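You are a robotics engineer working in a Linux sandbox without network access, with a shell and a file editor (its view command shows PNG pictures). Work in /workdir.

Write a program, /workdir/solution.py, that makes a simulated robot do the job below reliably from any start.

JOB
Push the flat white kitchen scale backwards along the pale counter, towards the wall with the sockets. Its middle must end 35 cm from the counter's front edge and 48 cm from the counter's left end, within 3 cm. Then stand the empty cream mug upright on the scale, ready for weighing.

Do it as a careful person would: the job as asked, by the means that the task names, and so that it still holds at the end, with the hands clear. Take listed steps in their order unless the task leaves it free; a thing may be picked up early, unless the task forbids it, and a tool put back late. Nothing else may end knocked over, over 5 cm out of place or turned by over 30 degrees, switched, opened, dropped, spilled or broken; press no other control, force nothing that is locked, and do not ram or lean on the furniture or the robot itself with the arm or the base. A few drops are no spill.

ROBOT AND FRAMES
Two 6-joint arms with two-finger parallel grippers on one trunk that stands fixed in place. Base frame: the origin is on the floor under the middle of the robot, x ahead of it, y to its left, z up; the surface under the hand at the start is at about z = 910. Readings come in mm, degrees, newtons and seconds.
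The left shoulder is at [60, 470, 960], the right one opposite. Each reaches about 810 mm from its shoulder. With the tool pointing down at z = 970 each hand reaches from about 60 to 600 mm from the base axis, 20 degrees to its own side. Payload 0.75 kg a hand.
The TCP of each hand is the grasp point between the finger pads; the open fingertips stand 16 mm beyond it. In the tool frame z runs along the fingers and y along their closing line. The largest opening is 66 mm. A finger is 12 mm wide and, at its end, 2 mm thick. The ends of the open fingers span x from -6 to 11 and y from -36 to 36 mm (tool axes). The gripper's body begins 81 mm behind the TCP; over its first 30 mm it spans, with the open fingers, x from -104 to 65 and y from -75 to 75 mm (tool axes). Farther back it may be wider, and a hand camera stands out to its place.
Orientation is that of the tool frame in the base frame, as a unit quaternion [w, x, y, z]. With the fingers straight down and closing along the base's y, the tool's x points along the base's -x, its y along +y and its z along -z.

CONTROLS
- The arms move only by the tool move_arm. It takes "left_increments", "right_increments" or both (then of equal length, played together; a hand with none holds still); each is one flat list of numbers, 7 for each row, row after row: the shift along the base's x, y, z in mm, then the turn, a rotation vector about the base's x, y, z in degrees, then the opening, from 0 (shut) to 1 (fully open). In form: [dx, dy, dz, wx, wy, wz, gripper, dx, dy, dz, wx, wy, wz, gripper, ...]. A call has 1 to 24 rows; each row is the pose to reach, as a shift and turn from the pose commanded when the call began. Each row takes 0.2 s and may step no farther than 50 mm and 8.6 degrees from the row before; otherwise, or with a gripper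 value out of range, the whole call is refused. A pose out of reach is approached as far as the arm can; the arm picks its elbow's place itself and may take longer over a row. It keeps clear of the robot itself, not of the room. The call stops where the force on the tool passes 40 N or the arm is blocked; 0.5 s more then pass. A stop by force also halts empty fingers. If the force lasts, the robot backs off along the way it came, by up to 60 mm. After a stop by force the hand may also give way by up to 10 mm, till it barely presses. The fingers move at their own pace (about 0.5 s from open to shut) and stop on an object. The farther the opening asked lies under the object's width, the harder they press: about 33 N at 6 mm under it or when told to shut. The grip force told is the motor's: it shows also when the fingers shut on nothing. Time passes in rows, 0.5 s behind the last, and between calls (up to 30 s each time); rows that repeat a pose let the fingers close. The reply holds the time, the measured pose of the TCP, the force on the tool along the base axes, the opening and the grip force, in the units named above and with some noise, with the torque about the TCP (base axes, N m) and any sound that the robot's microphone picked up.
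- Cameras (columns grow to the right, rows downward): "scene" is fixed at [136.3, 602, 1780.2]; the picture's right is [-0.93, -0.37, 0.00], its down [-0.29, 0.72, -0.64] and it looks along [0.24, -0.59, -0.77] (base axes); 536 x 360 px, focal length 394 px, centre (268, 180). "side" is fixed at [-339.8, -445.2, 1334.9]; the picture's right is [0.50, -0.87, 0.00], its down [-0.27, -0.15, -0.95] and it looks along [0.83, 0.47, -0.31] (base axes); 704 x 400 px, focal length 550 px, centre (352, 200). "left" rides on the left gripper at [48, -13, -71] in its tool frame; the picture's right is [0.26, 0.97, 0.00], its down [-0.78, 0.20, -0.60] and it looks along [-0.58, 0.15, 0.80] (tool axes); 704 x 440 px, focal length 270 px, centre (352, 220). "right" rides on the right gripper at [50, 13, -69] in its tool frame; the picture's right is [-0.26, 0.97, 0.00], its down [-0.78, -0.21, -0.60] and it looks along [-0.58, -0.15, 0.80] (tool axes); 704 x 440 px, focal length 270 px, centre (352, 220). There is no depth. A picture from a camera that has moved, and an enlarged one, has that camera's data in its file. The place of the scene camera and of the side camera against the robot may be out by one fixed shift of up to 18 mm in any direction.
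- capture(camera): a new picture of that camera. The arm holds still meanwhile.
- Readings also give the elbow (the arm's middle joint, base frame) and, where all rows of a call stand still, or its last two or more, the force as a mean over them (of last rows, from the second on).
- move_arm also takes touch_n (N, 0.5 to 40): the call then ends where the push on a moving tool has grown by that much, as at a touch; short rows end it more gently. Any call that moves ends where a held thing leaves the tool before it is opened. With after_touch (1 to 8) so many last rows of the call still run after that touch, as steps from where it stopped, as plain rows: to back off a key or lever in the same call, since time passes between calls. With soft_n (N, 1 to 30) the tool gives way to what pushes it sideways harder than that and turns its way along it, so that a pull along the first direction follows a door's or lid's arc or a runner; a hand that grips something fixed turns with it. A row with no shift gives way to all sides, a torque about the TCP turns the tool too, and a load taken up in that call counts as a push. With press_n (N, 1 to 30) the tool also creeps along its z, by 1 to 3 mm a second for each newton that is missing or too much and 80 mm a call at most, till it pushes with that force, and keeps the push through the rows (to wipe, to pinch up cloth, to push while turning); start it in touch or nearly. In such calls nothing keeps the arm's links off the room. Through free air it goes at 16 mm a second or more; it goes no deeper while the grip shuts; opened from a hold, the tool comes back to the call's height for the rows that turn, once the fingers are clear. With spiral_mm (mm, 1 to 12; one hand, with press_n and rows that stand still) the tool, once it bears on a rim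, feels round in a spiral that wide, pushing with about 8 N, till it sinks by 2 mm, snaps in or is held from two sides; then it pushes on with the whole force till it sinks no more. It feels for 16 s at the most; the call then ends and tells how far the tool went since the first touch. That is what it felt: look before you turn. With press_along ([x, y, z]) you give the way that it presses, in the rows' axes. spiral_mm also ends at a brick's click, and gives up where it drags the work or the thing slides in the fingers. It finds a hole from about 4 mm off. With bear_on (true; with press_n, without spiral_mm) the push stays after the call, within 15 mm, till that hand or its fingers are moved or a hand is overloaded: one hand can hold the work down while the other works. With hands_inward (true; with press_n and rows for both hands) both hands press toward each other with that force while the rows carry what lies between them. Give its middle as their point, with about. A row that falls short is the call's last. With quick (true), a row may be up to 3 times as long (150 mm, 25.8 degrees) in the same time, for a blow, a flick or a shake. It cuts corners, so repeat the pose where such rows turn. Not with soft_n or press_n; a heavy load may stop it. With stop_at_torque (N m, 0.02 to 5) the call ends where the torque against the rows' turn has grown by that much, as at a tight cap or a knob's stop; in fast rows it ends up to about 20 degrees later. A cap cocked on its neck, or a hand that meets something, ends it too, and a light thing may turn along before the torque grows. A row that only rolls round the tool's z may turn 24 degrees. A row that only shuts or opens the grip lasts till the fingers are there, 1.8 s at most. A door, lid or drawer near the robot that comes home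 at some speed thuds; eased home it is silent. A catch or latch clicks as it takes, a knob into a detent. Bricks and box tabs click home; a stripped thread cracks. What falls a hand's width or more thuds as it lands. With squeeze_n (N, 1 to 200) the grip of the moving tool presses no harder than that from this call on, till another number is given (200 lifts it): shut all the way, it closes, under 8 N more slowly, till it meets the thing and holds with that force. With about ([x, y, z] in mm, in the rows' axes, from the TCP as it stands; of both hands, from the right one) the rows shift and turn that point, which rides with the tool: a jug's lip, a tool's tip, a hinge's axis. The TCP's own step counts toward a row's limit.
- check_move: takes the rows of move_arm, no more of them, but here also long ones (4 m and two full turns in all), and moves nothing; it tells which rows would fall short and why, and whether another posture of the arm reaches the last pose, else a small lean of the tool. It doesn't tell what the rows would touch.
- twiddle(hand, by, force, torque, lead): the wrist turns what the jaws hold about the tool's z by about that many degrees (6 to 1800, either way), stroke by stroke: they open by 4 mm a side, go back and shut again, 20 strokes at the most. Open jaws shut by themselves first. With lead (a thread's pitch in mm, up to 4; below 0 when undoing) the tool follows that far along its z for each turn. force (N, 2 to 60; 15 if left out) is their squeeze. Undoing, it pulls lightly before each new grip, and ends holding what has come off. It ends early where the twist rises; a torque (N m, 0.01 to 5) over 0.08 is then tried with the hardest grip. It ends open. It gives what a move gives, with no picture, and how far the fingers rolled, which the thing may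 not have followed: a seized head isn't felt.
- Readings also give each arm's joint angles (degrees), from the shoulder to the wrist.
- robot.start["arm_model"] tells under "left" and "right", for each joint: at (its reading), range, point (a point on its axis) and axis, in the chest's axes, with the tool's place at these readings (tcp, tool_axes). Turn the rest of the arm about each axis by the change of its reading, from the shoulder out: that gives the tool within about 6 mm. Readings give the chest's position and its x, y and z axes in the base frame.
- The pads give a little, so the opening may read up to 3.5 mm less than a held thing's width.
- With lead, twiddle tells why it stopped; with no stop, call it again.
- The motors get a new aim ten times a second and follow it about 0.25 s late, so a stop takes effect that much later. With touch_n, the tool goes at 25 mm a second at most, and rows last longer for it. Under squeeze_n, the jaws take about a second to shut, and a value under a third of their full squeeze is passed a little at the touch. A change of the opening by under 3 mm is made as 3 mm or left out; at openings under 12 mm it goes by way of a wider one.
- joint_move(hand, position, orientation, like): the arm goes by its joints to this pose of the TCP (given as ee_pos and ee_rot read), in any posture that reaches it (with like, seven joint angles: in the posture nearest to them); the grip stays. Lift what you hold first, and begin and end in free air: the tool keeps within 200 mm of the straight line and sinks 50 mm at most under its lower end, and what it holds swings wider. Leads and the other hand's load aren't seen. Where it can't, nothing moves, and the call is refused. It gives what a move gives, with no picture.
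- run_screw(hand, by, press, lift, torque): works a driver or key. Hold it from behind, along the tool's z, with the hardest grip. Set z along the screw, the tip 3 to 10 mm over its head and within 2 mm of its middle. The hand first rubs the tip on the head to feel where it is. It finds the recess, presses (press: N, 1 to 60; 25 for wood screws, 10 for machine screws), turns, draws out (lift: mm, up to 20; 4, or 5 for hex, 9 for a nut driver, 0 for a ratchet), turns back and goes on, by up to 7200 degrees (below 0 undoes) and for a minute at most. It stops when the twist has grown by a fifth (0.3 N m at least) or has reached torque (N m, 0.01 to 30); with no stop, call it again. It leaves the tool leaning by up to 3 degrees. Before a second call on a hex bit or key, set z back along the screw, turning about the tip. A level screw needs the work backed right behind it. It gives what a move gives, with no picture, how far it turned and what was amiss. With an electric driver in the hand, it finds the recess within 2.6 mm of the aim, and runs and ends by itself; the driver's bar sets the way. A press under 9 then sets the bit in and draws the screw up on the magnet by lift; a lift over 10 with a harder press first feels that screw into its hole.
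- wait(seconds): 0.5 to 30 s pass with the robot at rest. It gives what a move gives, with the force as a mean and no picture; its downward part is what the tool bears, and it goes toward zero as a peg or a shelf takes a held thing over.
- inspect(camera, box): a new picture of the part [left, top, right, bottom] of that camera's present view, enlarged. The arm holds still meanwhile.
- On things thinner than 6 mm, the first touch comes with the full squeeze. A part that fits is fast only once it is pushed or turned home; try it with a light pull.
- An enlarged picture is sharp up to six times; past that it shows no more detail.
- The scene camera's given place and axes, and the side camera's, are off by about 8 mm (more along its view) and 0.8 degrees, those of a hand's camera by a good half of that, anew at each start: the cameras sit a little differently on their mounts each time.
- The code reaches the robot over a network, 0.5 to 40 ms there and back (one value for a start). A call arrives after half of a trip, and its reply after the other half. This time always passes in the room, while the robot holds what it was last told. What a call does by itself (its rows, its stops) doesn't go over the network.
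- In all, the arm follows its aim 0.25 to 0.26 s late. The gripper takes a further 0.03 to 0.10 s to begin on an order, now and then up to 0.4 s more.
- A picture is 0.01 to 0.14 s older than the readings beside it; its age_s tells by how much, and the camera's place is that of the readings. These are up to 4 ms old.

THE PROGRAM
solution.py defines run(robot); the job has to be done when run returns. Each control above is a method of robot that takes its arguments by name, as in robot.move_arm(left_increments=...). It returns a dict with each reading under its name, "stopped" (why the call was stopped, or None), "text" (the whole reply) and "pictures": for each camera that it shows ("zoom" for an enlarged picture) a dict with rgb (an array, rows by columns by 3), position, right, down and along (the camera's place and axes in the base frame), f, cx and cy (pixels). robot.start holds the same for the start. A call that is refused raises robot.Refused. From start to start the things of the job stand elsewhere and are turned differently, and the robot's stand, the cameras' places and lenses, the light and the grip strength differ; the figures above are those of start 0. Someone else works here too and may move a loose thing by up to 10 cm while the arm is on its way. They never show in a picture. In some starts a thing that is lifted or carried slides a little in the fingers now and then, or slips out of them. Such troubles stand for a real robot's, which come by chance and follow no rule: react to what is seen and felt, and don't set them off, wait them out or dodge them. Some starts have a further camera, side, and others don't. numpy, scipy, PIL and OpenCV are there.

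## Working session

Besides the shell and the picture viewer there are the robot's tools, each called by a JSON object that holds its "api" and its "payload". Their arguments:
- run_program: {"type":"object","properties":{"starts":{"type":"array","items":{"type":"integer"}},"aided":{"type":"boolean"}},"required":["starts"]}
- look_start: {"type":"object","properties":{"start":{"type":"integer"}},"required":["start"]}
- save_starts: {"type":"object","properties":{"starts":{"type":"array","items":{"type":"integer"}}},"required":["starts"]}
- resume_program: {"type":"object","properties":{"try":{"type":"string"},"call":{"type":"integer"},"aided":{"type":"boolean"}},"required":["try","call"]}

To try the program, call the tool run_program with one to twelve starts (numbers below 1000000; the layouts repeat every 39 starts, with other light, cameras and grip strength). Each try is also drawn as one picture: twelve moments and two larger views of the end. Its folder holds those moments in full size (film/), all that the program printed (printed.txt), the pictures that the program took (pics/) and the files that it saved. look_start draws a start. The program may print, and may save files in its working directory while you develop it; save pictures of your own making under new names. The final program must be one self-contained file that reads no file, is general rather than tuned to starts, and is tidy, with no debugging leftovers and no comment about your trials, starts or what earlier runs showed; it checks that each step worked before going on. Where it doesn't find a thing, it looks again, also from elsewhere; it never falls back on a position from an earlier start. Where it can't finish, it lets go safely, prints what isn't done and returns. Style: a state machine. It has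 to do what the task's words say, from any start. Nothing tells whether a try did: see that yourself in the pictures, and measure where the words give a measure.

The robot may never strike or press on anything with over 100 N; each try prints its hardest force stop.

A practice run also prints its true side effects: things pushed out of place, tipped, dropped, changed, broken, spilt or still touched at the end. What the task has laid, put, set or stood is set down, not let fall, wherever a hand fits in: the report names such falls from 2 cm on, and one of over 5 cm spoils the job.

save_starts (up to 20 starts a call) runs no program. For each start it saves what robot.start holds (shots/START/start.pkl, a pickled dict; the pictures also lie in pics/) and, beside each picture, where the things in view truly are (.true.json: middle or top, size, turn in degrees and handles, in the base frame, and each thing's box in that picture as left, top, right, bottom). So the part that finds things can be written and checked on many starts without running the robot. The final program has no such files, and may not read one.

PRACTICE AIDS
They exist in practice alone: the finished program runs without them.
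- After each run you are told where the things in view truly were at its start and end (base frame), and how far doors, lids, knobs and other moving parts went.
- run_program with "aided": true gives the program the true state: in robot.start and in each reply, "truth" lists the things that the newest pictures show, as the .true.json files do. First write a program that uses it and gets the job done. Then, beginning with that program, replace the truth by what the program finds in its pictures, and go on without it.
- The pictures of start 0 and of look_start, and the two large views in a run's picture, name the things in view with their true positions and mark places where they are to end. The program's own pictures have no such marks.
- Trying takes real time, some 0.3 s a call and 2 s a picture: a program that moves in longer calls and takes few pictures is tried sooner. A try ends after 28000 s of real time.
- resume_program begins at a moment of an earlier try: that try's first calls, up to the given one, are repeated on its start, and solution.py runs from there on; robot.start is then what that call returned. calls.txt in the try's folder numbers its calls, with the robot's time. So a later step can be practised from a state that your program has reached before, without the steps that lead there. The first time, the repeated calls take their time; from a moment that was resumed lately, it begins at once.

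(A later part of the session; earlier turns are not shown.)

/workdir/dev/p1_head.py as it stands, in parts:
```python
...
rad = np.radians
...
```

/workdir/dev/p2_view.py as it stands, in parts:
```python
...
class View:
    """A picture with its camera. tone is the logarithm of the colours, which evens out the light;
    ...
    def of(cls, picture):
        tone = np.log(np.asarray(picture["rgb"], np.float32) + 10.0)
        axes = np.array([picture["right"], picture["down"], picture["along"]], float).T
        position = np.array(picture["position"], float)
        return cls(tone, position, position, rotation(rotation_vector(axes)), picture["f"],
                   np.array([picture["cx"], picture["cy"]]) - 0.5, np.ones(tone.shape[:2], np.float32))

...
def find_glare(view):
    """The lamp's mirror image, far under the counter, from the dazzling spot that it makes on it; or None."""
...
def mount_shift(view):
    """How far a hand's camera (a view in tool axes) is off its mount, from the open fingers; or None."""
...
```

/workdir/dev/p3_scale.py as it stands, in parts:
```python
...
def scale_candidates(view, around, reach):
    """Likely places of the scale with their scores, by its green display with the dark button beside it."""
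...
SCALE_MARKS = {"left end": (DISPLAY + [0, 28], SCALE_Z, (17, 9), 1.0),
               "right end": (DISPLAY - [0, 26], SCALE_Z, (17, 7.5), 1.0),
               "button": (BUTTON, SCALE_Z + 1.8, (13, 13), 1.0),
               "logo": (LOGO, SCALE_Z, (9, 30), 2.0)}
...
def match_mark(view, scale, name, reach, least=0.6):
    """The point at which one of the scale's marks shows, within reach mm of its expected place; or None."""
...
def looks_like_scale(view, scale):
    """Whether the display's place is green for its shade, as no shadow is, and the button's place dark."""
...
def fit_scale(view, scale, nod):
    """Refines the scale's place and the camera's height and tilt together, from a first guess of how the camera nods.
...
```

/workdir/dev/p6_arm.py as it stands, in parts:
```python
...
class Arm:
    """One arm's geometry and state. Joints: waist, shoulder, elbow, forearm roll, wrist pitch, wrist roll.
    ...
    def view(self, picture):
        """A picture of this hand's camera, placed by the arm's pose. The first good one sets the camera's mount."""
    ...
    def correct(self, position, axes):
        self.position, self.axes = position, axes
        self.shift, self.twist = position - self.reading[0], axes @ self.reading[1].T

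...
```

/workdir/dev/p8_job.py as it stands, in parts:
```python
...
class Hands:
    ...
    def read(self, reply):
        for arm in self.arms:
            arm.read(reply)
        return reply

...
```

{"api": "run_program", "payload": {"starts": [59,60,62,63,64,65,66,67,68,70]}}

```text
start 59: the program ran to its end; ended at 234 s after 172 calls; force stops 0; side effects: none; picture: runs/030_start59/film.png
truly, at the start (base frame, mm): kitchen scale middle [378.0, -187.0, 919.0], turned -90.0 degrees; tea counter worktop top [579.0, -400.0, 910.0], turned -90.0 degrees; mug middle [494.0, 128.0, 957.0], turned -17.0 degrees; kitchen scale tare button middle [292.0, -242.0, 929.0], slid to -0.0 (shut 0.0, open 2.0); mug middle [389.0, 268.0, 957.0], turned 90.0 degrees; teaspoon middle [370.0, -450.0, 917.0], turned 90.0 degrees; kettle switch middle [573.0, 133.0, 948.0], turned to 0.0 degrees (shut 0.0, open 14.0); top tea counter drawer middle [516.0, 38.0, 787.0], slid to 0.0 (shut 0.0, open 475.0); electric cooking pot heat dial middle [553.0, -460.0, 962.0], turned to 210.0 degrees (shut 210.0, open 0.0); kettle lid middle [671.0, 185.0, 1125.0], turned to -0.0 degrees (shut 0.0, open 82.0); kettle middle [670.0, 157.0, 1024.0], turned -90.0 degrees; kettle base middle [670.0, 188.0, 921.0], turned -90.0 degrees
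truly, at the end (base frame, mm): kitchen scale middle [625.0, -135.0, 919.0], turned -92.0 degrees; tea counter worktop top [579.0, -400.0, 910.0], turned -90.0 degrees; mug middle [649.0, -125.0, 975.0], turned 2.0 degrees; teaspoon middle [370.0, -450.0, 917.0], turned 90.0 degrees; dial middle [380.0, -620.0, 958.0], turned to 0.0 degrees (shut 0.0, open 355.0); kitchen timer middle [380.0, -620.0, 927.0], turned -90.0 degrees; mug middle [389.0, 268.0, 957.0], turned 90.0 degrees; electric cooking pot heat dial middle [553.0, -460.0, 962.0], turned to 210.0 degrees (shut 210.0, open 0.0); electric cooking pot lid middle [683.0, -460.0, 1125.0], turned -90.0 degrees; electric cooking pot middle [683.0, -460.0, 1005.0], turned -90.0 degrees
truly, parts that move: kitchen scale tare button slides from 0 (shut) to 2 (open) mm: -0 at the start, -0 to -0 on the way, -0 at the end; kettle switch turns from 0 (shut) to 14 (open) degrees: 0 at the start, 0 to 0 on the way, 0 at the end; top tea counter drawer slides from 0 (shut) to 475 (open) mm: 0 at the start, 0 to 0 on the way, 0 at the end; electric cooking pot heat dial turns from 210 (shut) to 0 (open) degrees: 210 at the start, 210 to 210 on the way, 210 at the end; kettle lid turns from 0 (shut) to 82 (open) degrees: -0 at the start, -0 to -0 on the way, -0 at the end; dial turns from 0 (shut) to 355 (open) degrees: 0 at the start, 0 to 0 on the way, 0 at the end; second tea counter drawer slides from 0 (shut) to 475 (open) mm: 0 at the start, 0 to 0 on the way, 0 at the end
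Done.

start 60: the program ran to its end; ended at 161 s after 112 calls; force stops 0; side effects: none; picture: runs/030_start60/film.png
truly, at the start (base frame, mm): kitchen scale middle [525.0, 53.0, 919.0], turned -90.0 degrees; tea counter worktop top [579.0, -200.0, 910.0], turned -90.0 degrees; mug middle [398.0, 255.0, 957.0], turned -15.0 degrees; mug middle [430.0, 381.0, 957.0], turned 90.0 degrees; kitchen scale tare button middle [439.0, -2.0, 929.0], slid to -0.0 (shut 0.0, open 2.0); teaspoon middle [370.0, -250.0, 917.0], turned 90.0 degrees; kettle switch middle [573.0, 333.0, 948.0], turned to 0.0 degrees (shut 0.0, open 14.0); kettle lid middle [671.0, 385.0, 1125.0], turned to -0.0 degrees (shut 0.0, open 82.0); top tea counter drawer middle [516.0, 238.0, 787.0], slid to 0.0 (shut 0.0, open 475.0); kettle middle [670.0, 357.0, 1024.0], turned -90.0 degrees; electric cooking pot heat dial middle [553.0, -260.0, 962.0], turned to 210.0 degrees (shut 210.0, open 0.0); kettle base middle [670.0, 388.0, 921.0], turned -90.0 degrees; dial middle [380.0, -420.0, 958.0], turned to 0.0 degrees (shut 0.0, open 355.0); kitchen timer middle [380.0, -420.0, 927.0], turned -90.0 degrees
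truly, at the end (base frame, mm): kitchen scale middle [625.0, 68.0, 919.0], turned -91.0 degrees; tea counter worktop top [579.0, -200.0, 910.0], turned -90.0 degrees; mug middle [635.0, 50.0, 975.0], turned -67.0 degrees; dial middle [380.0, -420.0, 958.0], turned to 0.0 degrees (shut 0.0, open 355.0); kitchen timer middle [380.0, -420.0, 927.0], turned -90.0 degrees; mug middle [430.0, 381.0, 957.0], turned 90.0 degrees; teaspoon middle [370.0, -250.0, 917.0], turned 90.0 degrees; induction plate heat dial middle [429.0, -760.0, 947.0], turned to 210.0 degrees (shut 210.0, open 0.0); kettle switch middle [573.0, 333.0, 948.0], turned to 0.0 degrees (shut 0.0, open 14.0); electric cooking pot heat dial middle [553.0, -260.0, 962.0], turned to 210.0 degrees (shut 210.0, open 0.0); kettle lid middle [671.0, 385.0, 1125.0], turned to -0.0 degrees (shut 0.0, open 82.0); induction plate middle [605.0, -680.0, 942.0], turned -90.0 degrees; kettle middle [670.0, 357.0, 1024.0], turned -90.0 degrees
truly, parts that move: kitchen scale tare button slides from 0 (shut) to 2 (open) mm: -0 at the start, -0 to -0 on the way, -0 at the end; kettle switch turns from 0 (shut) to 14 (open) degrees: 0 at the start, 0 to 0 on the way, 0 at the end; kettle lid turns from 0 (shut) to 82 (open) degrees: -0 at the start, -0 to -0 on the way, -0 at the end; top tea counter drawer slides from 0 (shut) to 475 (open) mm: 0 at the start, 0 to 0 on the way, 0 at the end; electric cooking pot heat dial turns from 210 (shut) to 0 (open) degrees: 210 at the start, 210 to 210 on the way, 210 at the end; dial turns from 0 (shut) to 355 (open) degrees: 0 at the start, 0 to 0 on the way, 0 at the end; induction plate heat dial turns from 210 (shut) to 0 (open) degrees: 210 at the start, 210 to 210 on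 the way, 210 at the end; left wall cupboard door turns from 0 (shut) to 108 (open) degrees: 0 at the start, 0 to 0 on the way, 0 at the end
Done.

start 62: the program ran to its end; ended at 242 s after 165 calls; force stops 0; side effects: none; picture: runs/030_start62/film.png
truly, at the start (base frame, mm): kitchen scale middle [377.0, 20.0, 919.0], turned -90.0 degrees; tea counter worktop top [579.0, -100.0, 910.0], turned -90.0 degrees; mug middle [346.0, 246.0, 957.0], turned 61.0 degrees; kitchen scale tare button middle [291.0, -35.0, 929.0], slid to -0.0 (shut 0.0, open 2.0); mug middle [430.0, 432.0, 957.0], turned 90.0 degrees; teaspoon middle [370.0, -150.0, 917.0], turned 90.0 degrees; kettle switch middle [573.0, 433.0, 948.0], turned to 0.0 degrees (shut 0.0, open 14.0); electric cooking pot heat dial middle [553.0, -160.0, 962.0], turned to 210.0 degrees (shut 210.0, open 0.0); dial middle [380.0, -320.0, 958.0], turned to 0.0 degrees (shut 0.0, open 355.0); kitchen timer middle [380.0, -320.0, 927.0], turned -90.0 degrees; top tea counter drawer middle [516.0, 338.0, 787.0], slid to 0.0 (shut 0.0, open 475.0); kettle lid middle [671.0, 485.0, 1125.0], turned to -0.0 degrees (shut 0.0, open 82.0); kettle middle [670.0, 457.0, 1024.0], turned -90.0 degrees; kettle base middle [670.0, 488.0, 921.0], turned -90.0 degrees; electric cooking pot lid middle [683.0, -160.0, 1125.0], turned -90.0 degrees; electric cooking pot middle [683.0, -160.0, 1005.0], turned -90.0 degrees
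truly, at the end (base frame, mm): kitchen scale middle [623.0, 174.0, 919.0], turned -91.0 degrees; tea counter worktop top [579.0, -100.0, 910.0], turned -90.0 degrees; mug middle [642.0, 175.0, 975.0], turned 37.0 degrees; mug middle [430.0, 432.0, 957.0], turned 90.0 degrees; dial middle [380.0, -320.0, 958.0], turned to 0.0 degrees (shut 0.0, open 355.0); kitchen timer middle [380.0, -320.0, 927.0], turned -90.0 degrees; induction plate heat dial middle [429.0, -660.0, 947.0], turned to 210.0 degrees (shut 210.0, open 0.0); kettle switch middle [573.0, 433.0, 948.0], turned to 0.0 degrees (shut 0.0, open 14.0); kettle lid middle [671.0, 485.0, 1125.0], turned to -0.0 degrees (shut 0.0, open 82.0); induction plate middle [605.0, -580.0, 942.0], turned -90.0 degrees; kettle middle [670.0, 457.0, 1024.0], turned -90.0 degrees; teaspoon middle [370.0, -150.0, 917.0], turned 90.0 degrees
truly, parts that move: kitchen scale tare button slides from 0 (shut) to 2 (open) mm: -0 at the start, -0 to -0 on the way, -0 at the end; kettle switch turns from 0 (shut) to 14 (open) degrees: 0 at the start, 0 to 0 on the way, 0 at the end; electric cooking pot heat dial turns from 210 (shut) to 0 (open) degrees: 210 at the start, 210 to 210 on the way, 210 at the end; dial turns from 0 (shut) to 355 (open) degrees: 0 at the start, 0 to 0 on the way, 0 at the end; top tea counter drawer slides from 0 (shut) to 475 (open) mm: 0 at the start, 0 to 0 on the way, 0 at the end; kettle lid turns from 0 (shut) to 82 (open) degrees: -0 at the start, -0 to -0 on the way, -0 at the end; induction plate heat dial turns from 210 (shut) to 0 (open) degrees: 210 at the start, 210 to 210 on the way, 210 at the end; left tea counter cupboard door turns from 0 (shut) to 94 (open) degrees: 0 at the start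, 0 to 0 on the way, 0 at the end
search: the scale isn't to be seen
Done.

start 63: the program ran to its end; ended at 158 s after 118 calls; force stops 0; side effects: none; picture: runs/030_start63/film.png
truly, at the start (base frame, mm): kitchen scale middle [484.0, -144.0, 919.0], turned -90.0 degrees; tea counter worktop top [579.0, -400.0, 910.0], turned -90.0 degrees; mug middle [348.0, 33.0, 957.0], turned 18.0 degrees; kitchen scale tare button middle [398.0, -199.0, 929.0], slid to -0.0 (shut 0.0, open 2.0); teaspoon middle [370.0, -450.0, 917.0], turned 90.0 degrees; mug middle [430.0, 217.0, 957.0], turned 90.0 degrees; electric cooking pot heat dial middle [553.0, -460.0, 962.0], turned to 210.0 degrees (shut 210.0, open 0.0); kettle switch middle [573.0, 133.0, 948.0], turned to 0.0 degrees (shut 0.0, open 14.0); dial middle [380.0, -620.0, 958.0], turned to 0.0 degrees (shut 0.0, open 355.0); top tea counter drawer middle [516.0, 38.0, 787.0], slid to 0.0 (shut 0.0, open 475.0); kitchen timer middle [380.0, -620.0, 927.0], turned -90.0 degrees; electric cooking pot lid middle [683.0, -460.0, 1125.0], turned -90.0 degrees; kettle lid middle [671.0, 185.0, 1125.0], turned to -0.0 degrees (shut 0.0, open 82.0); kettle middle [670.0, 157.0, 1024.0], turned -90.0 degrees; electric cooking pot middle [683.0, -460.0, 1005.0], turned -90.0 degrees; kettle base middle [670.0, 188.0, 921.0], turned -90.0 degrees
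truly, at the end (base frame, mm): kitchen scale middle [621.0, -131.0, 919.0], turned -90.0 degrees; tea counter worktop top [579.0, -400.0, 910.0], turned -90.0 degrees; mug middle [638.0, -134.0, 975.0], turned -7.0 degrees; dial middle [380.0, -620.0, 958.0], turned to 0.0 degrees (shut 0.0, open 355.0); teaspoon middle [370.0, -450.0, 917.0], turned 90.0 degrees; kitchen timer middle [380.0, -620.0, 927.0], turned -90.0 degrees; electric cooking pot heat dial middle [553.0, -460.0, 962.0], turned to 210.0 degrees (shut 210.0, open 0.0); mug middle [430.0, 217.0, 957.0], turned 90.0 degrees; electric cooking pot lid middle [683.0, -460.0, 1125.0], turned -90.0 degrees
truly, parts that move: kitchen scale tare button slides from 0 (shut) to 2 (open) mm: -0 at the start, -0 to -0 on the way, -0 at the end; electric cooking pot heat dial turns from 210 (shut) to 0 (open) degrees: 210 at the start, 210 to 210 on the way, 210 at the end; kettle switch turns from 0 (shut) to 14 (open) degrees: 0 at the start, 0 to 0 on the way, 0 at the end; dial turns from 0 (shut) to 355 (open) degrees: 0 at the start, 0 to 0 on the way, 0 at the end; top tea counter drawer slides from 0 (shut) to 475 (open) mm: 0 at the start, 0 to 0 on the way, 0 at the end; kettle lid turns from 0 (shut) to 82 (open) degrees: -0 at the start, -0 to -0 on the way, -0 at the end
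Done.

start 64: the program ran to its end; ended at 117 s after 88 calls; force stops 0; side effects: none; picture: runs/030_start64/film.png
truly, at the start (base frame, mm): kitchen scale middle [536.0, -258.0, 919.0], turned -90.0 degrees; tea counter worktop top [579.0, -500.0, 910.0], turned -90.0 degrees; mug middle [378.0, -24.0, 957.0], turned 174.0 degrees; kitchen scale tare button middle [450.0, -313.0, 929.0], slid to -0.0 (shut 0.0, open 2.0); teaspoon middle [370.0, -550.0, 917.0], turned 90.0 degrees; mug middle [487.0, 168.0, 957.0], turned 90.0 degrees; electric cooking pot heat dial middle [553.0, -560.0, 962.0], turned to 210.0 degrees (shut 210.0, open 0.0); kettle switch middle [573.0, 33.0, 948.0], turned to 0.0 degrees (shut 0.0, open 14.0); top tea counter drawer middle [516.0, -62.0, 787.0], slid to 0.0 (shut 0.0, open 475.0); electric cooking pot lid middle [683.0, -560.0, 1125.0], turned -90.0 degrees
truly, at the end (base frame, mm): kitchen scale middle [624.0, -228.0, 919.0], turned -91.0 degrees; tea counter worktop top [579.0, -500.0, 910.0], turned -90.0 degrees; mug middle [625.0, -229.0, 975.0], turned -172.0 degrees; teaspoon middle [370.0, -550.0, 917.0], turned 90.0 degrees; dial middle [380.0, -720.0, 958.0], turned to 0.0 degrees (shut 0.0, open 355.0); kitchen timer middle [380.0, -720.0, 927.0], turned -90.0 degrees; electric cooking pot heat dial middle [553.0, -560.0, 962.0], turned to 210.0 degrees (shut 210.0, open 0.0); kitchen scale tare button middle [537.0, -281.0, 929.0], slid to -0.0 (shut 0.0, open 2.0); electric cooking pot lid middle [683.0, -560.0, 1125.0], turned -90.0 degrees; mug middle [487.0, 168.0, 957.0], turned 90.0 degrees
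truly, parts that move: kitchen scale tare button slides from 0 (shut) to 2 (open) mm: -0 at the start, -0 to -0 on the way, -0 at the end; electric cooking pot heat dial turns from 210 (shut) to 0 (open) degrees: 210 at the start, 210 to 210 on the way, 210 at the end; kettle switch turns from 0 (shut) to 14 (open) degrees: 0 at the start, 0 to 0 on the way, 0 at the end; top tea counter drawer slides from 0 (shut) to 475 (open) mm: 0 at the start, 0 to 0 on the way, 0 at the end; dial turns from 0 (shut) to 355 (open) degrees: 0 at the start, 0 to 0 on the way, 0 at the end; kettle lid turns from 0 (shut) to 82 (open) degrees: -0 at the start, -0 to -0 on the way, -0 at the end; second tea counter drawer slides from 0 (shut) to 475 (open) mm: 0 at the start, 0 to 0 on the way, 0 at the end
Done.

start 65: the program ran to its end; ended at 157 s after 120 calls; force stops 0; side effects: none; picture: runs/030_start65/film.png
truly, at the start (base frame, mm): kitchen scale middle [478.0, -207.0, 919.0], turned -90.0 degrees; tea counter worktop top [579.0, -400.0, 910.0], turned -90.0 degrees; mug middle [311.0, -141.0, 957.0], turned -86.0 degrees; kitchen scale tare button middle [392.0, -262.0, 929.0], slid to -0.0 (shut 0.0, open 2.0); mug middle [430.0, 123.0, 957.0], turned 90.0 degrees; teaspoon middle [370.0, -450.0, 917.0], turned 90.0 degrees; kettle switch middle [573.0, 133.0, 948.0], turned to 0.0 degrees (shut 0.0, open 14.0); electric cooking pot heat dial middle [553.0, -460.0, 962.0], turned to 210.0 degrees (shut 210.0, open 0.0); dial middle [380.0, -620.0, 958.0], turned to 0.0 degrees (shut 0.0, open 355.0); top tea counter drawer middle [516.0, 38.0, 787.0], slid to 0.0 (shut 0.0, open 475.0); kitchen timer middle [380.0, -620.0, 927.0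], turned -90.0 degrees; kettle lid middle [670.0, 185.0, 1125.0], turned to -0.0 degrees (shut 0.0, open 82.0); kettle middle [670.0, 157.0, 1024.0], turned -90.0 degrees; electric cooking pot lid middle [683.0, -460.0, 1125.0], turned -90.0 degrees; electric cooking pot middle [683.0, -460.0, 1005.0], turned -90.0 degrees; kettle base middle [670.0, 188.0, 921.0], turned -90.0 degrees
truly, at the end (base frame, mm): kitchen scale middle [627.0, -130.0, 919.0], turned -92.0 degrees; tea counter worktop top [579.0, -400.0, 910.0], turned -90.0 degrees; mug middle [650.0, -121.0, 975.0], turned -16.0 degrees; dial middle [380.0, -620.0, 958.0], turned to 0.0 degrees (shut 0.0, open 355.0); teaspoon middle [370.0, -450.0, 917.0], turned 90.0 degrees; kitchen timer middle [380.0, -620.0, 927.0], turned -90.0 degrees; electric cooking pot heat dial middle [553.0, -460.0, 962.0], turned to 210.0 degrees (shut 210.0, open 0.0); electric cooking pot lid middle [683.0, -460.0, 1125.0], turned -90.0 degrees; mug middle [430.0, 123.0, 957.0], turned 90.0 degrees; electric cooking pot middle [683.0, -460.0, 1005.0], turned -90.0 degrees
truly, parts that move: kitchen scale tare button slides from 0 (shut) to 2 (open) mm: -0 at the start, -0 to -0 on the way, -0 at the end; kettle switch turns from 0 (shut) to 14 (open) degrees: 0 at the start, 0 to 0 on the way, 0 at the end; electric cooking pot heat dial turns from 210 (shut) to 0 (open) degrees: 210 at the start, 210 to 210 on the way, 210 at the end; dial turns from 0 (shut) to 355 (open) degrees: 0 at the start, 0 to 0 on the way, 0 at the end; top tea counter drawer slides from 0 (shut) to 475 (open) mm: 0 at the start, 0 to 0 on the way, 0 at the end; kettle lid turns from 0 (shut) to 82 (open) degrees: -0 at the start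, -0 to -0 on the way, -0 at the end
Done.

start 66: the program ran to its end; ended at 336 s after 233 calls; force stops 0; side effects: none; picture: runs/030_start66/film.png
truly, at the start (base frame, mm): kitchen scale middle [462.0, -133.0, 919.0], turned -90.0 degrees; tea counter worktop top [579.0, -400.0, 910.0], turned -90.0 degrees; mug middle [441.0, 33.0, 957.0], turned -87.0 degrees; kitchen scale tare button middle [376.0, -188.0, 929.0], slid to -0.0 (shut 0.0, open 2.0); mug middle [430.0, 210.0, 957.0], turned 90.0 degrees; teaspoon middle [370.0, -450.0, 917.0], turned 90.0 degrees; kettle switch middle [573.0, 133.0, 948.0], turned to 0.0 degrees (shut 0.0, open 14.0); electric cooking pot heat dial middle [553.0, -460.0, 962.0], turned to 210.0 degrees (shut 210.0, open 0.0); top tea counter drawer middle [516.0, 38.0, 787.0], slid to 0.0 (shut 0.0, open 475.0); kettle lid middle [671.0, 185.0, 1125.0], turned to -0.0 degrees (shut 0.0, open 82.0); kettle middle [670.0, 157.0, 1024.0], turned -90.0 degrees; kettle base middle [670.0, 188.0, 921.0], turned -90.0 degrees
truly, at the end (base frame, mm): kitchen scale middle [629.0, -128.0, 919.0], turned -90.0 degrees; tea counter worktop top [579.0, -400.0, 910.0], turned -90.0 degrees; mug middle [642.0, -154.0, 975.0], turned -53.0 degrees; teaspoon middle [370.0, -450.0, 917.0], turned 90.0 degrees; dial middle [380.0, -620.0, 958.0], turned to 0.0 degrees (shut 0.0, open 355.0); kitchen timer middle [380.0, -620.0, 927.0], turned -90.0 degrees; electric cooking pot heat dial middle [553.0, -460.0, 962.0], turned to 210.0 degrees (shut 210.0, open 0.0); mug middle [430.0, 210.0, 957.0], turned 90.0 degrees; electric cooking pot lid middle [683.0, -460.0, 1125.0], turned -90.0 degrees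; electric cooking pot middle [683.0, -460.0, 1005.0], turned -90.0 degrees
truly, parts that move: kitchen scale tare button slides from 0 (shut) to 2 (open) mm: -0 at the start, -0 to -0 on the way, -0 at the end; kettle switch turns from 0 (shut) to 14 (open) degrees: 0 at the start, 0 to 0 on the way, 0 at the end; electric cooking pot heat dial turns from 210 (shut) to 0 (open) degrees: 210 at the start, 210 to 210 on the way, 210 at the end; top tea counter drawer slides from 0 (shut) to 475 (open) mm: 0 at the start, 0 to 0 on the way, 0 at the end; kettle lid turns from 0 (shut) to 82 (open) degrees: -0 at the start, -0 to -0 on the way, -0 at the end; dial turns from 0 (shut) to 355 (open) degrees: 0 at the start, 0 to 0 on the way, 0 at the end; second tea counter drawer slides from 0 (shut) to 475 (open) mm: 0 at the start, 0 to 0 on the way, 0 at the end
feel_height: the scale isn't before the fingers
Done.

start 67: the program ran to its end; ended at 224 s after 143 calls; force stops 0; side effects: none; picture: runs/030_start67/film.png
truly, at the start (base frame, mm): kitchen scale middle [383.0, -164.0, 919.0], turned -90.0 degrees; tea counter worktop top [579.0, -400.0, 910.0], turned -90.0 degrees; mug middle [409.0, 54.0, 957.0], turned -33.0 degrees; kitchen scale tare button middle [297.0, -219.0, 929.0], slid to -0.0 (shut 0.0, open 2.0); mug middle [430.0, 191.0, 957.0], turned 90.0 degrees; teaspoon middle [370.0, -450.0, 917.0], turned 90.0 degrees; kettle switch middle [573.0, 133.0, 948.0], turned to 0.0 degrees (shut 0.0, open 14.0); top tea counter drawer middle [516.0, 38.0, 787.0], slid to 0.0 (shut 0.0, open 475.0); electric cooking pot heat dial middle [553.0, -460.0, 962.0], turned to 210.0 degrees (shut 210.0, open 0.0); kettle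 lid middle [671.0, 185.0, 1125.0], turned to -0.0 degrees (shut 0.0, open 82.0); kettle middle [670.0, 157.0, 1024.0], turned -90.0 degrees; kettle base middle [670.0, 188.0, 921.0], turned -90.0 degrees
truly, at the end (base frame, mm): kitchen scale middle [623.0, -128.0, 919.0], turned -94.0 degrees; tea counter worktop top [579.0, -400.0, 910.0], turned -90.0 degrees; mug middle [638.0, -107.0, 975.0], turned 9.0 degrees; teaspoon middle [370.0, -450.0, 917.0], turned 90.0 degrees; dial middle [380.0, -620.0, 958.0], turned to 0.0 degrees (shut 0.0, open 355.0); kitchen timer middle [380.0, -620.0, 927.0], turned -90.0 degrees; electric cooking pot heat dial middle [553.0, -460.0, 962.0], turned to 210.0 degrees (shut 210.0, open 0.0); mug middle [430.0, 191.0, 957.0], turned 90.0 degrees; electric cooking pot lid middle [683.0, -460.0, 1125.0], turned -90.0 degrees; electric cooking pot middle [683.0, -460.0, 1005.0], turned -90.0 degrees
truly, parts that move: kitchen scale tare button slides from 0 (shut) to 2 (open) mm: -0 at the start, -0 to -0 on the way, -0 at the end; kettle switch turns from 0 (shut) to 14 (open) degrees: 0 at the start, 0 to 0 on the way, 0 at the end; top tea counter drawer slides from 0 (shut) to 475 (open) mm: 0 at the start, 0 to 0 on the way, 0 at the end; electric cooking pot heat dial turns from 210 (shut) to 0 (open) degrees: 210 at the start, 210 to 210 on the way, 210 at the end; kettle lid turns from 0 (shut) to 82 (open) degrees: -0 at the start, -0 to -0 on the way, -0 at the end; dial turns from 0 (shut) to 355 (open) degrees: 0 at the start, 0 to 0 on the way, 0 at the end; second tea counter drawer slides from 0 (shut) to 475 (open) mm: 0 at the start, 0 to 0 on the way, 0 at the end
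push: the scale isn't before the fingers
Done.

start 68: the program ran to its end; ended at 262 s after 187 calls; force stops 0; side effects: none; picture: runs/030_start68/film.png
truly, at the start (base frame, mm): kitchen scale middle [365.0, -132.0, 919.0], turned -90.0 degrees; tea counter worktop top [579.0, -450.0, 910.0], turned -90.0 degrees; mug middle [434.0, 57.0, 957.0], turned -143.0 degrees; kitchen scale tare button middle [279.0, -187.0, 929.0], slid to -0.0 (shut 0.0, open 2.0); mug middle [394.0, 218.0, 957.0], turned 90.0 degrees; kettle switch middle [573.0, 83.0, 948.0], turned to 0.0 degrees (shut 0.0, open 14.0); teaspoon middle [370.0, -500.0, 917.0], turned 90.0 degrees; kettle lid middle [671.0, 135.0, 1125.0], turned to -0.0 degrees (shut 0.0, open 82.0); top tea counter drawer middle [516.0, -12.0, 787.0], slid to 0.0 (shut 0.0, open 475.0); kettle middle [670.0, 107.0, 1024.0], turned -90.0 degrees; kettle base middle [670.0, 138.0, 921.0], turned -90.0 degrees; electric cooking pot heat dial middle [553.0, -510.0, 962.0], turned to 210.0 degrees (shut 210.0, open 0.0)
truly, at the end (base frame, mm): kitchen scale middle [622.0, -182.0, 919.0], turned -88.0 degrees; tea counter worktop top [579.0, -450.0, 910.0], turned -90.0 degrees; mug middle [615.0, -195.0, 975.0], turned -149.0 degrees; teaspoon middle [370.0, -500.0, 917.0], turned 90.0 degrees; dial middle [380.0, -670.0, 958.0], turned to 0.0 degrees (shut 0.0, open 355.0); kitchen timer middle [380.0, -670.0, 927.0], turned -90.0 degrees; electric cooking pot heat dial middle [553.0, -510.0, 962.0], turned to 210.0 degrees (shut 210.0, open 0.0); mug middle [394.0, 218.0, 957.0], turned 90.0 degrees; electric cooking pot lid middle [683.0, -510.0, 1125.0], turned -90.0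 degrees; kitchen scale tare button middle [538.0, -240.0, 929.0], slid to -0.0 (shut 0.0, open 2.0); electric cooking pot middle [683.0, -510.0, 1005.0], turned -90.0 degrees
truly, parts that move: kitchen scale tare button slides from 0 (shut) to 2 (open) mm: -0 at the start, -0 to -0 on the way, -0 at the end; kettle switch turns from 0 (shut) to 14 (open) degrees: 0 at the start, 0 to 0 on the way, 0 at the end; kettle lid turns from 0 (shut) to 82 (open) degrees: -0 at the start, -0 to -0 on the way, -0 at the end; top tea counter drawer slides from 0 (shut) to 475 (open) mm: 0 at the start, 0 to 0 on the way, 0 at the end; electric cooking pot heat dial turns from 210 (shut) to 0 (open) degrees: 210 at the start, 210 to 210 on the way, 210 at the end; dial turns from 0 (shut) to 355 (open) degrees: 0 at the start, 0 to 0 on the way, 0 at the end; second tea counter drawer slides from 0 (shut) to 475 (open) mm: 0 at the start, 0 to 0 on the way, 0 at the end
push: the scale isn't before the fingers
Done.

start 70: the program ran to its end; ended at 214 s after 140 calls; force stops 0; side effects: none; picture: runs/030_start70/film.png
truly, at the start (base frame, mm): kitchen scale middle [432.0, -260.0, 919.0], turned -90.0 degrees; tea counter worktop top [579.0, -400.0, 910.0], turned -90.0 degrees; mug middle [454.0, 69.0, 957.0], turned 43.0 degrees; kitchen scale tare button middle [346.0, -315.0, 929.0], slid to -0.0 (shut 0.0, open 2.0); teaspoon middle [370.0, -450.0, 917.0], turned 90.0 degrees; mug middle [386.0, 268.0, 957.0], turned 90.0 degrees; electric cooking pot heat dial middle [553.0, -460.0, 962.0], turned to 210.0 degrees (shut 210.0, open 0.0); electric cooking pot lid middle [683.0, -460.0, 1125.0], turned -90.0 degrees; dial middle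 [380.0, -620.0, 958.0], turned to 0.0 degrees (shut 0.0, open 355.0); kitchen timer middle [380.0, -620.0, 927.0], turned -90.0 degrees; electric cooking pot middle [683.0, -460.0, 1005.0], turned -90.0 degrees; kettle lid middle [671.0, 185.0, 1125.0], turned to -0.0 degrees (shut 0.0, open 82.0); kettle switch middle [573.0, 133.0, 948.0], turned to 0.0 degrees (shut 0.0, open 14.0); kettle middle [670.0, 157.0, 1024.0], turned -90.0 degrees; kettle base middle [670.0, 188.0, 921.0], turned -90.0 degrees
truly, at the end (base frame, mm): kitchen scale middle [623.0, -134.0, 919.0], turned -87.0 degrees; tea counter worktop top [579.0, -400.0, 910.0], turned -90.0 degrees; mug middle [652.0, -126.0, 975.0], turned 32.0 degrees; teaspoon middle [370.0, -450.0, 917.0], turned 90.0 degrees; dial middle [380.0, -620.0, 958.0], turned to 0.0 degrees (shut 0.0, open 355.0); kitchen timer middle [380.0, -620.0, 927.0], turned -90.0 degrees; mug middle [386.0, 268.0, 957.0], turned 90.0 degrees; electric cooking pot heat dial middle [553.0, -460.0, 962.0], turned to 210.0 degrees (shut 210.0, open 0.0); electric cooking pot lid middle [683.0, -460.0, 1125.0], turned -90.0 degrees; electric cooking pot middle [683.0, -460.0, 1005.0], turned -90.0 degrees
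truly, parts that move: kitchen scale tare button slides from 0 (shut) to 2 (open) mm: -0 at the start, -0 to -0 on the way, -0 at the end; electric cooking pot heat dial turns from 210 (shut) to 0 (open) degrees: 210 at the start, 210 to 210 on the way, 210 at the end; dial turns from 0 (shut) to 355 (open) degrees: 0 at the start, 0 to 0 on the way, 0 at the end; kettle lid turns from 0 (shut) to 82 (open) degrees: -0 at the start, -0 to -0 on the way, -0 at the end; kettle switch turns from 0 (shut) to 14 (open) degrees: 0 at the start, 0 to 0 on the way, 0 at the end
push: the scale isn't before the fingers
Done.
```

```bash
cd /workdir && head -40 runs/030_start62/calls.txt | cut -c1-110; ls runs/030_start62/pics | grep png | head -40 | tr '\n' ' '
```

```text
1 0.2 s capture
2 1.2 s capture
3 6.0 s move_arm
4 9.2 s move_arm
5 9.2 s capture
6 12.0 s move_arm
7 12.0 s capture
8 15.3 s move_arm
9 15.4 s capture
10 18.4 s move_arm
11 18.5 s capture
12 23.4 s move_arm
13 23.4 s capture
14 26.9 s move_arm
15 26.9 s capture
16 27.6 s capture
17 28.5 s capture
18 31.1 s move_arm
19 31.2 s capture
20 35.8 s move_arm
21 35.8 s capture
22 40.7 s move_arm
23 41.6 s move_arm
24 41.6 s capture
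25 44.5 s move_arm
26 47.5 s move_arm
27 47.5 s capture
28 52.2 s move_arm
29 52.3 s capture
30 55.6 s move_arm
31 55.7 s capture
32 63.0 s move_arm
33 66.3 s move_arm
34 67.7 s move_arm
35 67.7 s capture
36 69.7 s move_arm
37 69.7 s capture
38 70.7 s move_arm
39 70.7 s capture
40 71.9 s move_arm
000_left.png 000_right.png 000_scene.png 000_side.png 001_scene.png 002_side.png 006_left.png 009_left.png 011_left.png 014_left.png 016_left.png 019_left.png 020_scene.png 021_side.png 023_left.png 026_left.png 030_left.png 034_left.png 036_left.png 039_left.png 044_right.png 047_right.png 049_right.png 057_right.png 059_right.png 063_right.png 065_right.png 067_right.png 070_right.png 072_right.png 074_right.png 076_right.png 079_right.png 088_left.png 090_left.png 095_left.png 097_left.png 099_left.png 107_left.png 110_left.png 
```

View /workdir/runs/030_start62/film.png

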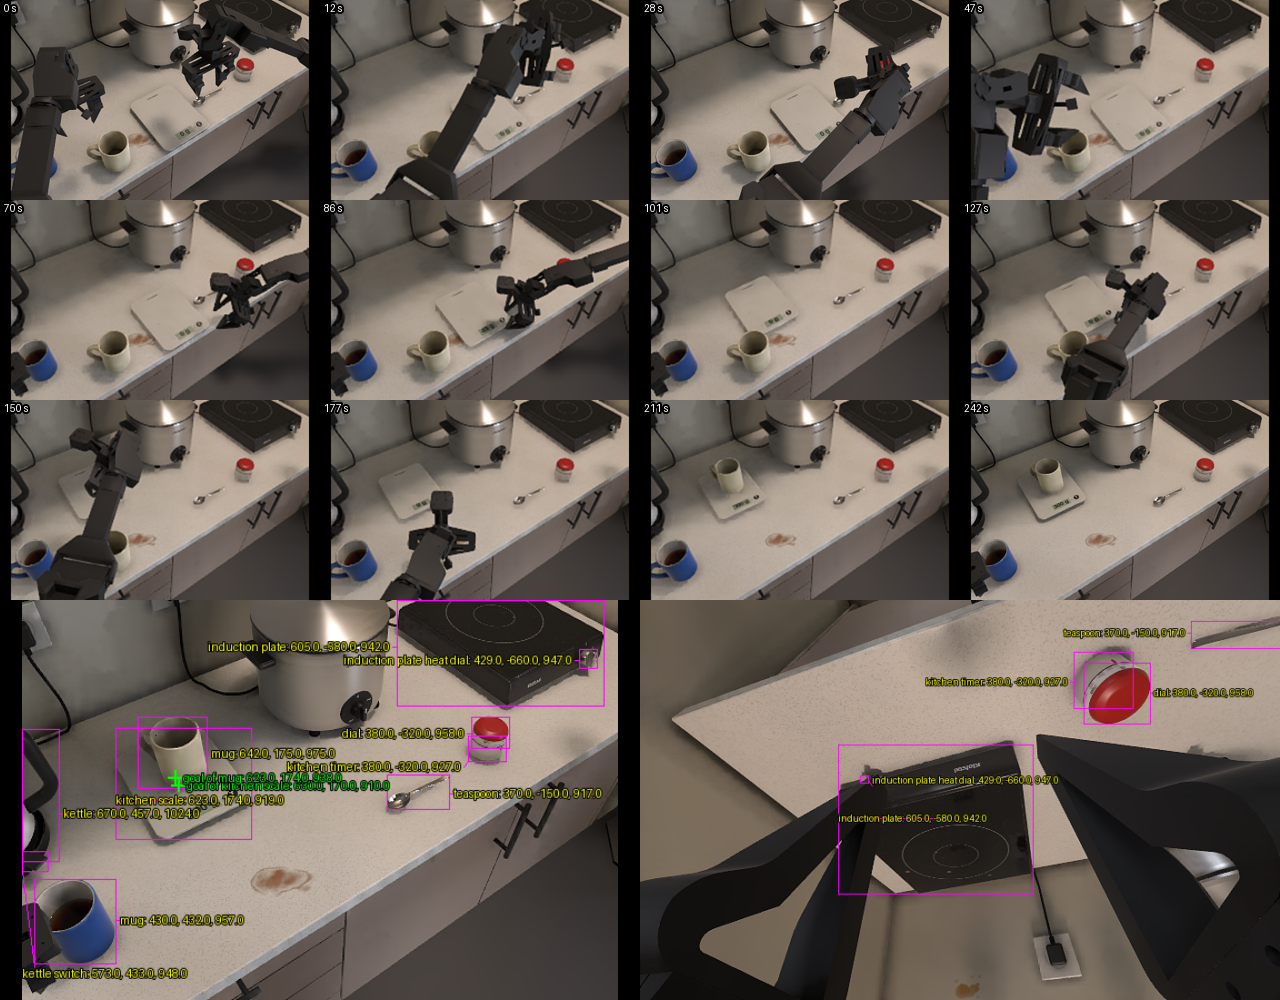

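```bash
cd /workdir && python3 - <<'EOF'
import cv2,numpy as np
ims=[cv2.imread(f'runs/030_start62/pics/{n:03d}_left.png') for n in (6,9,11,14,16,19,23,26)]
im=np.vstack([np.hstack(ims[i:i+2]) for i in range(0,8,2)])
cv2.imwrite('v/a.png',cv2.resize(im,None,fx=.8,fy=.8,interpolation=cv2.INTER_AREA))
EOF
cat runs/030_start62/pics/006_left.json; ls runs/030_start62
```

```text
{"position": [201.6, 74.0, 1301.3], "right": [-0.8048, 0.4532, -0.3833], "down": [0.4852, 0.8743, 0.0151], "along": [0.3419, -0.1739, -0.9235], "f": 270.2, "cx": 352.0, "cy": 220.0, "age_s": 0.079}calls.txt
film
film.png
pics
printed.txt
solution.py
```

View /workdir/v/a.png

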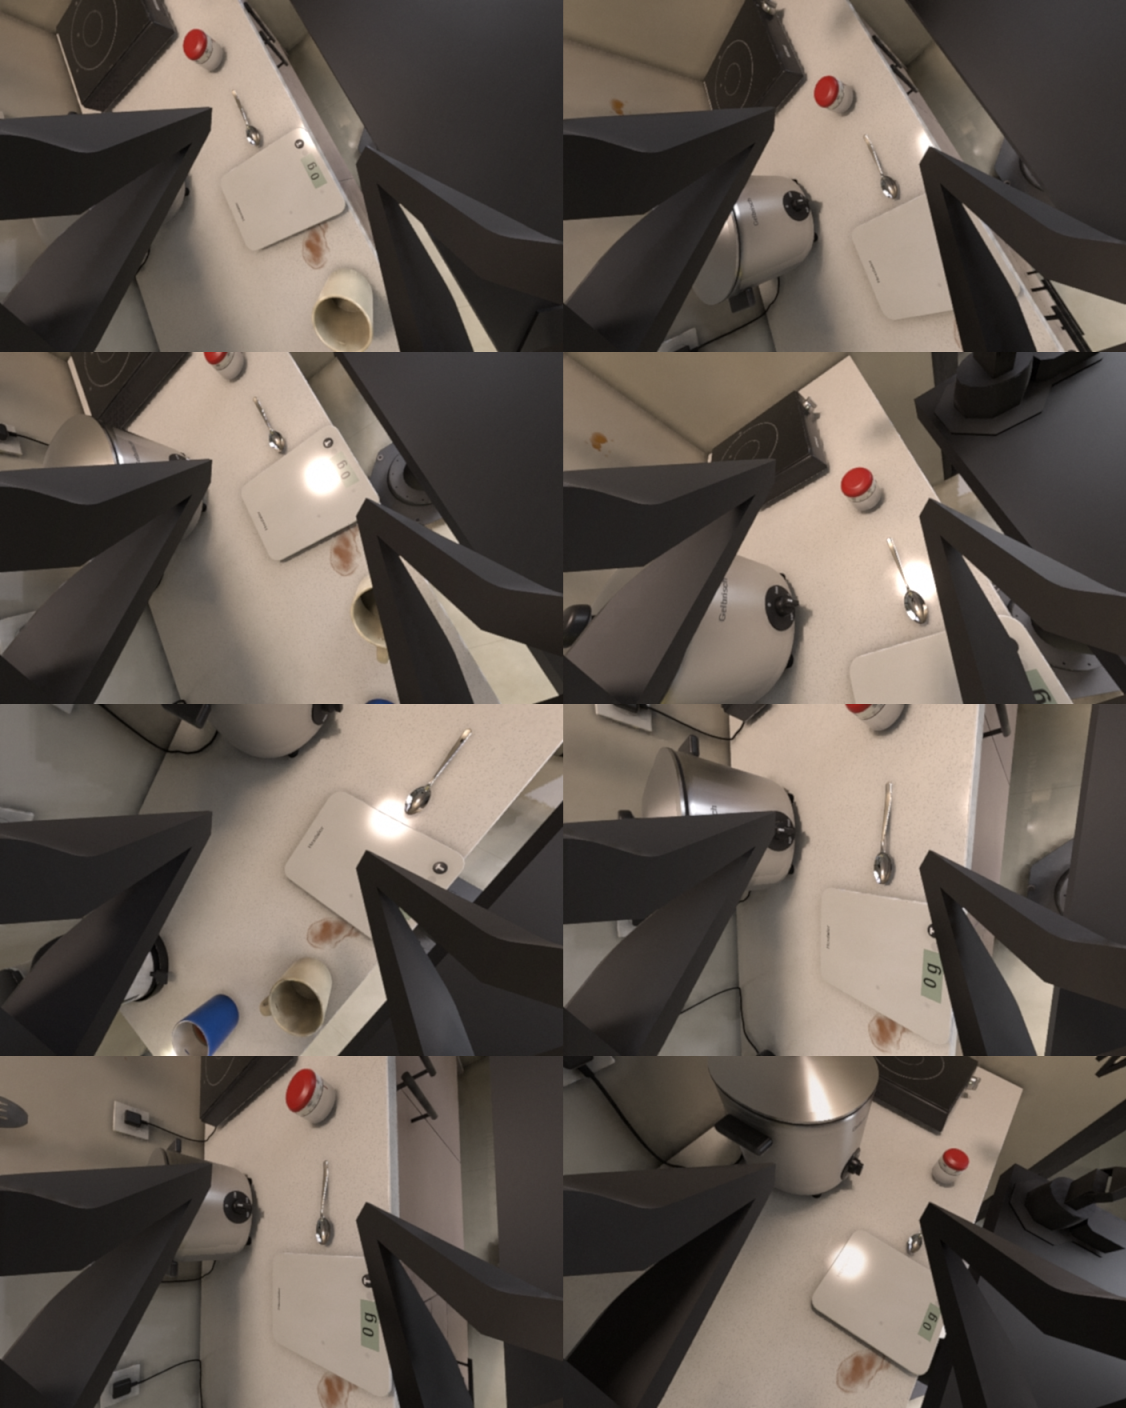

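```bash
cd /workdir && cat > dev/t77.py <<'EOF'
exec(open('dev/data.py').read())
def load(d,n,c='left'):
    j=json.load(open(f'runs/{d}/pics/{n:03d}_{c}.json')); j['rgb']=cv2.imread(f'runs/{d}/pics/{n:03d}_{c}.png')[...,::-1]; return View.of(j)
for n in (6,11,19,23,26):
    v=load('030_start62',n)
    c=scale_candidates(v,np.array([377.,20]),(260,280))[:3]
    print(n,[(round(float(s),2),p.xy.round(),round(np.degrees(p.yaw))) for s,p in c])
    for nod in rad([0,4,-4,8,-8]):
        f=fit_scale(v,c[0][1],nod); print('  ',f and (round(f[0],2),f[2].xy,list(f[3])))
    print('  glare',find_glare(v))
v=load('030_start62',6); p=scale_candidates(v,np.array([377.,20]),(260,280))[0][1]
print(looks_like_scale(v,p),{k:match_mark(v,p,k,9) for k in SCALE_MARKS})
EOF
python3 dev/t77.py
```

```text
6 [(0.86, array([368.,  25.]), 0), (0.57, array([348., 326.]), 108), (0.47, array([ 259., -245.]), -48)]
   (np.float64(3.47), array([378.2,  21.2]), ['left end', 'button', 'logo'])
   (np.float64(3.47), array([378.2,  21.2]), ['left end', 'button', 'logo'])
   (np.float64(3.47), array([378.2,  21.2]), ['left end', 'button', 'logo'])
   (np.float64(3.47), array([378.2,  21.2]), ['left end', 'button', 'logo'])
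   (np.float64(3.47), array([378.2,  21.2]), ['left end', 'button', 'logo'])
  glare None
11 [(0.64, array([366.,  22.]), 0), (0.57, array([421., 172.]), -48), (0.48, array([290.,  81.]), -18)]
   None
   None
   None
   None
   None
  glare [ 419.5 -448.7 -490. ]
19 [(0.55, array([373.,  28.]), 0), (0.46, array([ 612., -127.]), 18), (0.45, array([ 612., -126.]), 18)]
   None
   None
   None
   None
   None
  glare None
23 [(0.57, array([207.,  13.]), -168), (0.44, array([ 612., -122.]), 18), (0.41, array([ 633., -113.]), -30)]
   None
   None
   None
   None
   None
  glare None
26 [(0.56, array([368.,  22.]), 0), (0.48, array([442.,  24.]), -90), (0.46, array([404.,  26.]), -90)]
   None
   None
   None
   None
   None
  glare [ 429.6 -480.6 -490. ]
True {'left end': array([282.9,  53.2, 928. ]), 'right end': None, 'button': array([281.4, -29.2, 929.8]), 'logo': array([456. ,  22.9, 928. ])}
```

{"api": "save_starts", "payload": {"starts": [62]}}

```text
shots/62: start.pkl, pics/000_scene.true.json, pics/000_right.true.json, pics/000_left.true.json, pics/000_side.true.json
```

```bash
cd /workdir && cat > dev/t77.py <<'EOF'
exec(open('dev/data.py').read())
def pic(d,n,c='left'):
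    j=json.load(open(f'runs/{d}/pics/{n:03d}_{c}.json')); j['rgb']=cv2.imread(f'runs/{d}/pics/{n:03d}_{c}.png')[...,::-1]; return j
S=pickle.load(open('shots/62/start.pkl','rb'))
S['pictures']['left']=pic('030_start62',0)
arm=Arm('left',S); c0=View.of(S['pictures']['left']); p0=(c0.position-arm.position)@arm.axes
print(arm.calibrated,arm.camera.position-p0)
def load(n):
    p=pic('030_start62',n); v=View.of(p); axes=v.axes@arm.camera.axes.T; arm.correct(v.position-axes@p0,axes); return arm.view(p)
for cam,n in (('scene',1),('side',2),('scene',20),('side',21)):
    print(cam,[(round(float(s),2),p.xy.round()) for s,p in scale_candidates(View.of(pic('030_start62',n,cam)),np.array([465.,0]),(230,450))[:2]])
for n in (6,11,19,23,26):
    v=load(n)
    c=scale_candidates(v,np.array([377.,20]),(260,280))[:3]
    print(n,[(round(float(s),2),p.xy.round(),round(np.degrees(p.yaw))) for s,p in c])
    for nod in rad([0,4,-4]):
        f=fit_scale(v,c[0][1],nod); print('  ',f and (round(f[0],2),f[2].xy,list(f[3])))
    p=c[0][1]; print('  ',looks_like_scale(v,p),{k:match_mark(v,p,k,9) for k in SCALE_MARKS})
EOF
python3 dev/t77.py
```

```text
False [0. 0. 0.]
scene [(0.88, array([376.,  -5.])), (0.59, array([273., 211.]))]
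side [(0.54, array([332., 282.])), (0.5, array([362., 349.]))]
scene [(0.61, array([276., 211.])), (0.59, array([210., -20.]))]
side [(0.55, array([332., 282.])), (0.51, array([362., 349.]))]
6 [(0.86, array([368.,  25.]), 0), (0.57, array([357., 328.]), 102), (0.47, array([ 259., -245.]), -48)]
   None
   None
   None
   True {'left end': None, 'right end': None, 'button': array([281.4, -29.2, 929.8]), 'logo': array([456. ,  22.9, 928. ])}
11 [(0.64, array([366.,  22.]), 0), (0.6, array([366.,  25.]), 0), (0.48, array([290.,  81.]), -18)]
   None
   None
   None
   False {'left end': None, 'right end': None, 'button': array([278.8, -32.5, 929.8]), 'logo': array([456.5,  20.3, 928. ])}
19 [(0.46, array([ 613., -127.]), 18), (0.34, array([263., 190.]), 114), (0.32, array([ 279., -160.]), 36)]
   None
   None
   None
   False {'left end': None, 'right end': None, 'button': None, 'logo': None}
23 [(0.57, array([214.,  14.]), -168), (0.44, array([ 616., -119.]), 18), (0.41, array([ 638., -110.]), -30)]
   None
   None
   None
   False {'left end': None, 'right end': array([297.3,  57.3, 928. ]), 'button': None, 'logo': None}
26 [(0.55, array([204.,  27.]), -180), (0.55, array([204.,  27.]), -180), (0.49, array([444.,  26.]), -90)]
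   None
   None
   None
   False {'left end': None, 'right end': array([288.4,  50.6, 928. ]), 'button': None, 'logo': None}
```

```bash
cd /workdir && cat > dev/t78.py <<'EOF'
exec(open('dev/t77.py').read().split('for cam,n')[0])
import re
for f in sorted(glob.glob('runs/030_start62/pics/*_left.png'))[:16]:
    n=int(f[-12:-9]); cam=replace(arm.camera,tone=View.of(pic('030_start62',n)).tone); print(n,mount_shift(cam))
for d in sorted(glob.glob('runs/030_*')+glob.glob('runs/021_*')+glob.glob('runs/020_*')):
    row=[]
    for c in ('left','right'):
        fs=sorted(glob.glob(f'{d}/pics/*_{c}.png'))
        a=Arm(c,S); 
        for k,f in enumerate(fs):
            cam=replace(a.camera,tone=View.of(pic(d[5:],int(f[-len(c)-8:-len(c)-5]),c)).tone,position=(View.of(S['pictures'][c]).position-a.position)@a.axes)
            if mount_shift(cam) is not None: break
        else: k=-len(fs)
        row.append(k)
    print(d,row)
EOF
python3 dev/t78.py
```

```text
False [0. 0. 0.]
0 None
6 None
9 None
11 None
14 None
16 [-5.4 -2.2  3.7]
19 None
23 [-5.4 -2.2  3.7]
26 None
30 None
34 [-5.3 -2.1  3.7]
36 None
39 None
88 [-5.4 -2.2  3.8]
90 None
95 [-5.3 -2.1  3.8]
runs/020_start20 [0, 0]
runs/020_start21 [5, 0]
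runs/020_start22 [0, 0]
runs/020_start23 [0, 0]
runs/020_start24 [0, 0]
runs/020_start25 [0, 0]
runs/020_start26 [0, 0]
runs/020_start27 [0, 0]
runs/020_start28 [0, 0]
runs/020_start29 [-16, 0]
runs/020_start30 [0, 0]
runs/020_start31 [3, 1]
runs/021_start100 [0, 0]
runs/021_start108 [0, 0]
runs/021_start139 [0, 0]
runs/021_start22 [0, 0]
runs/021_start61 [0, 0]
runs/021_start69 [0, 0]
runs/030_start59 [0, 0]
runs/030_start60 [0, 0]
runs/030_start62 [5, 0]
runs/030_start63 [1, 0]
runs/030_start64 [0, 0]
runs/030_start65 [0, 0]
runs/030_start66 [0, 0]
runs/030_start67 [0, 0]
runs/030_start68 [0, 0]
runs/030_start70 [0, 0]
```

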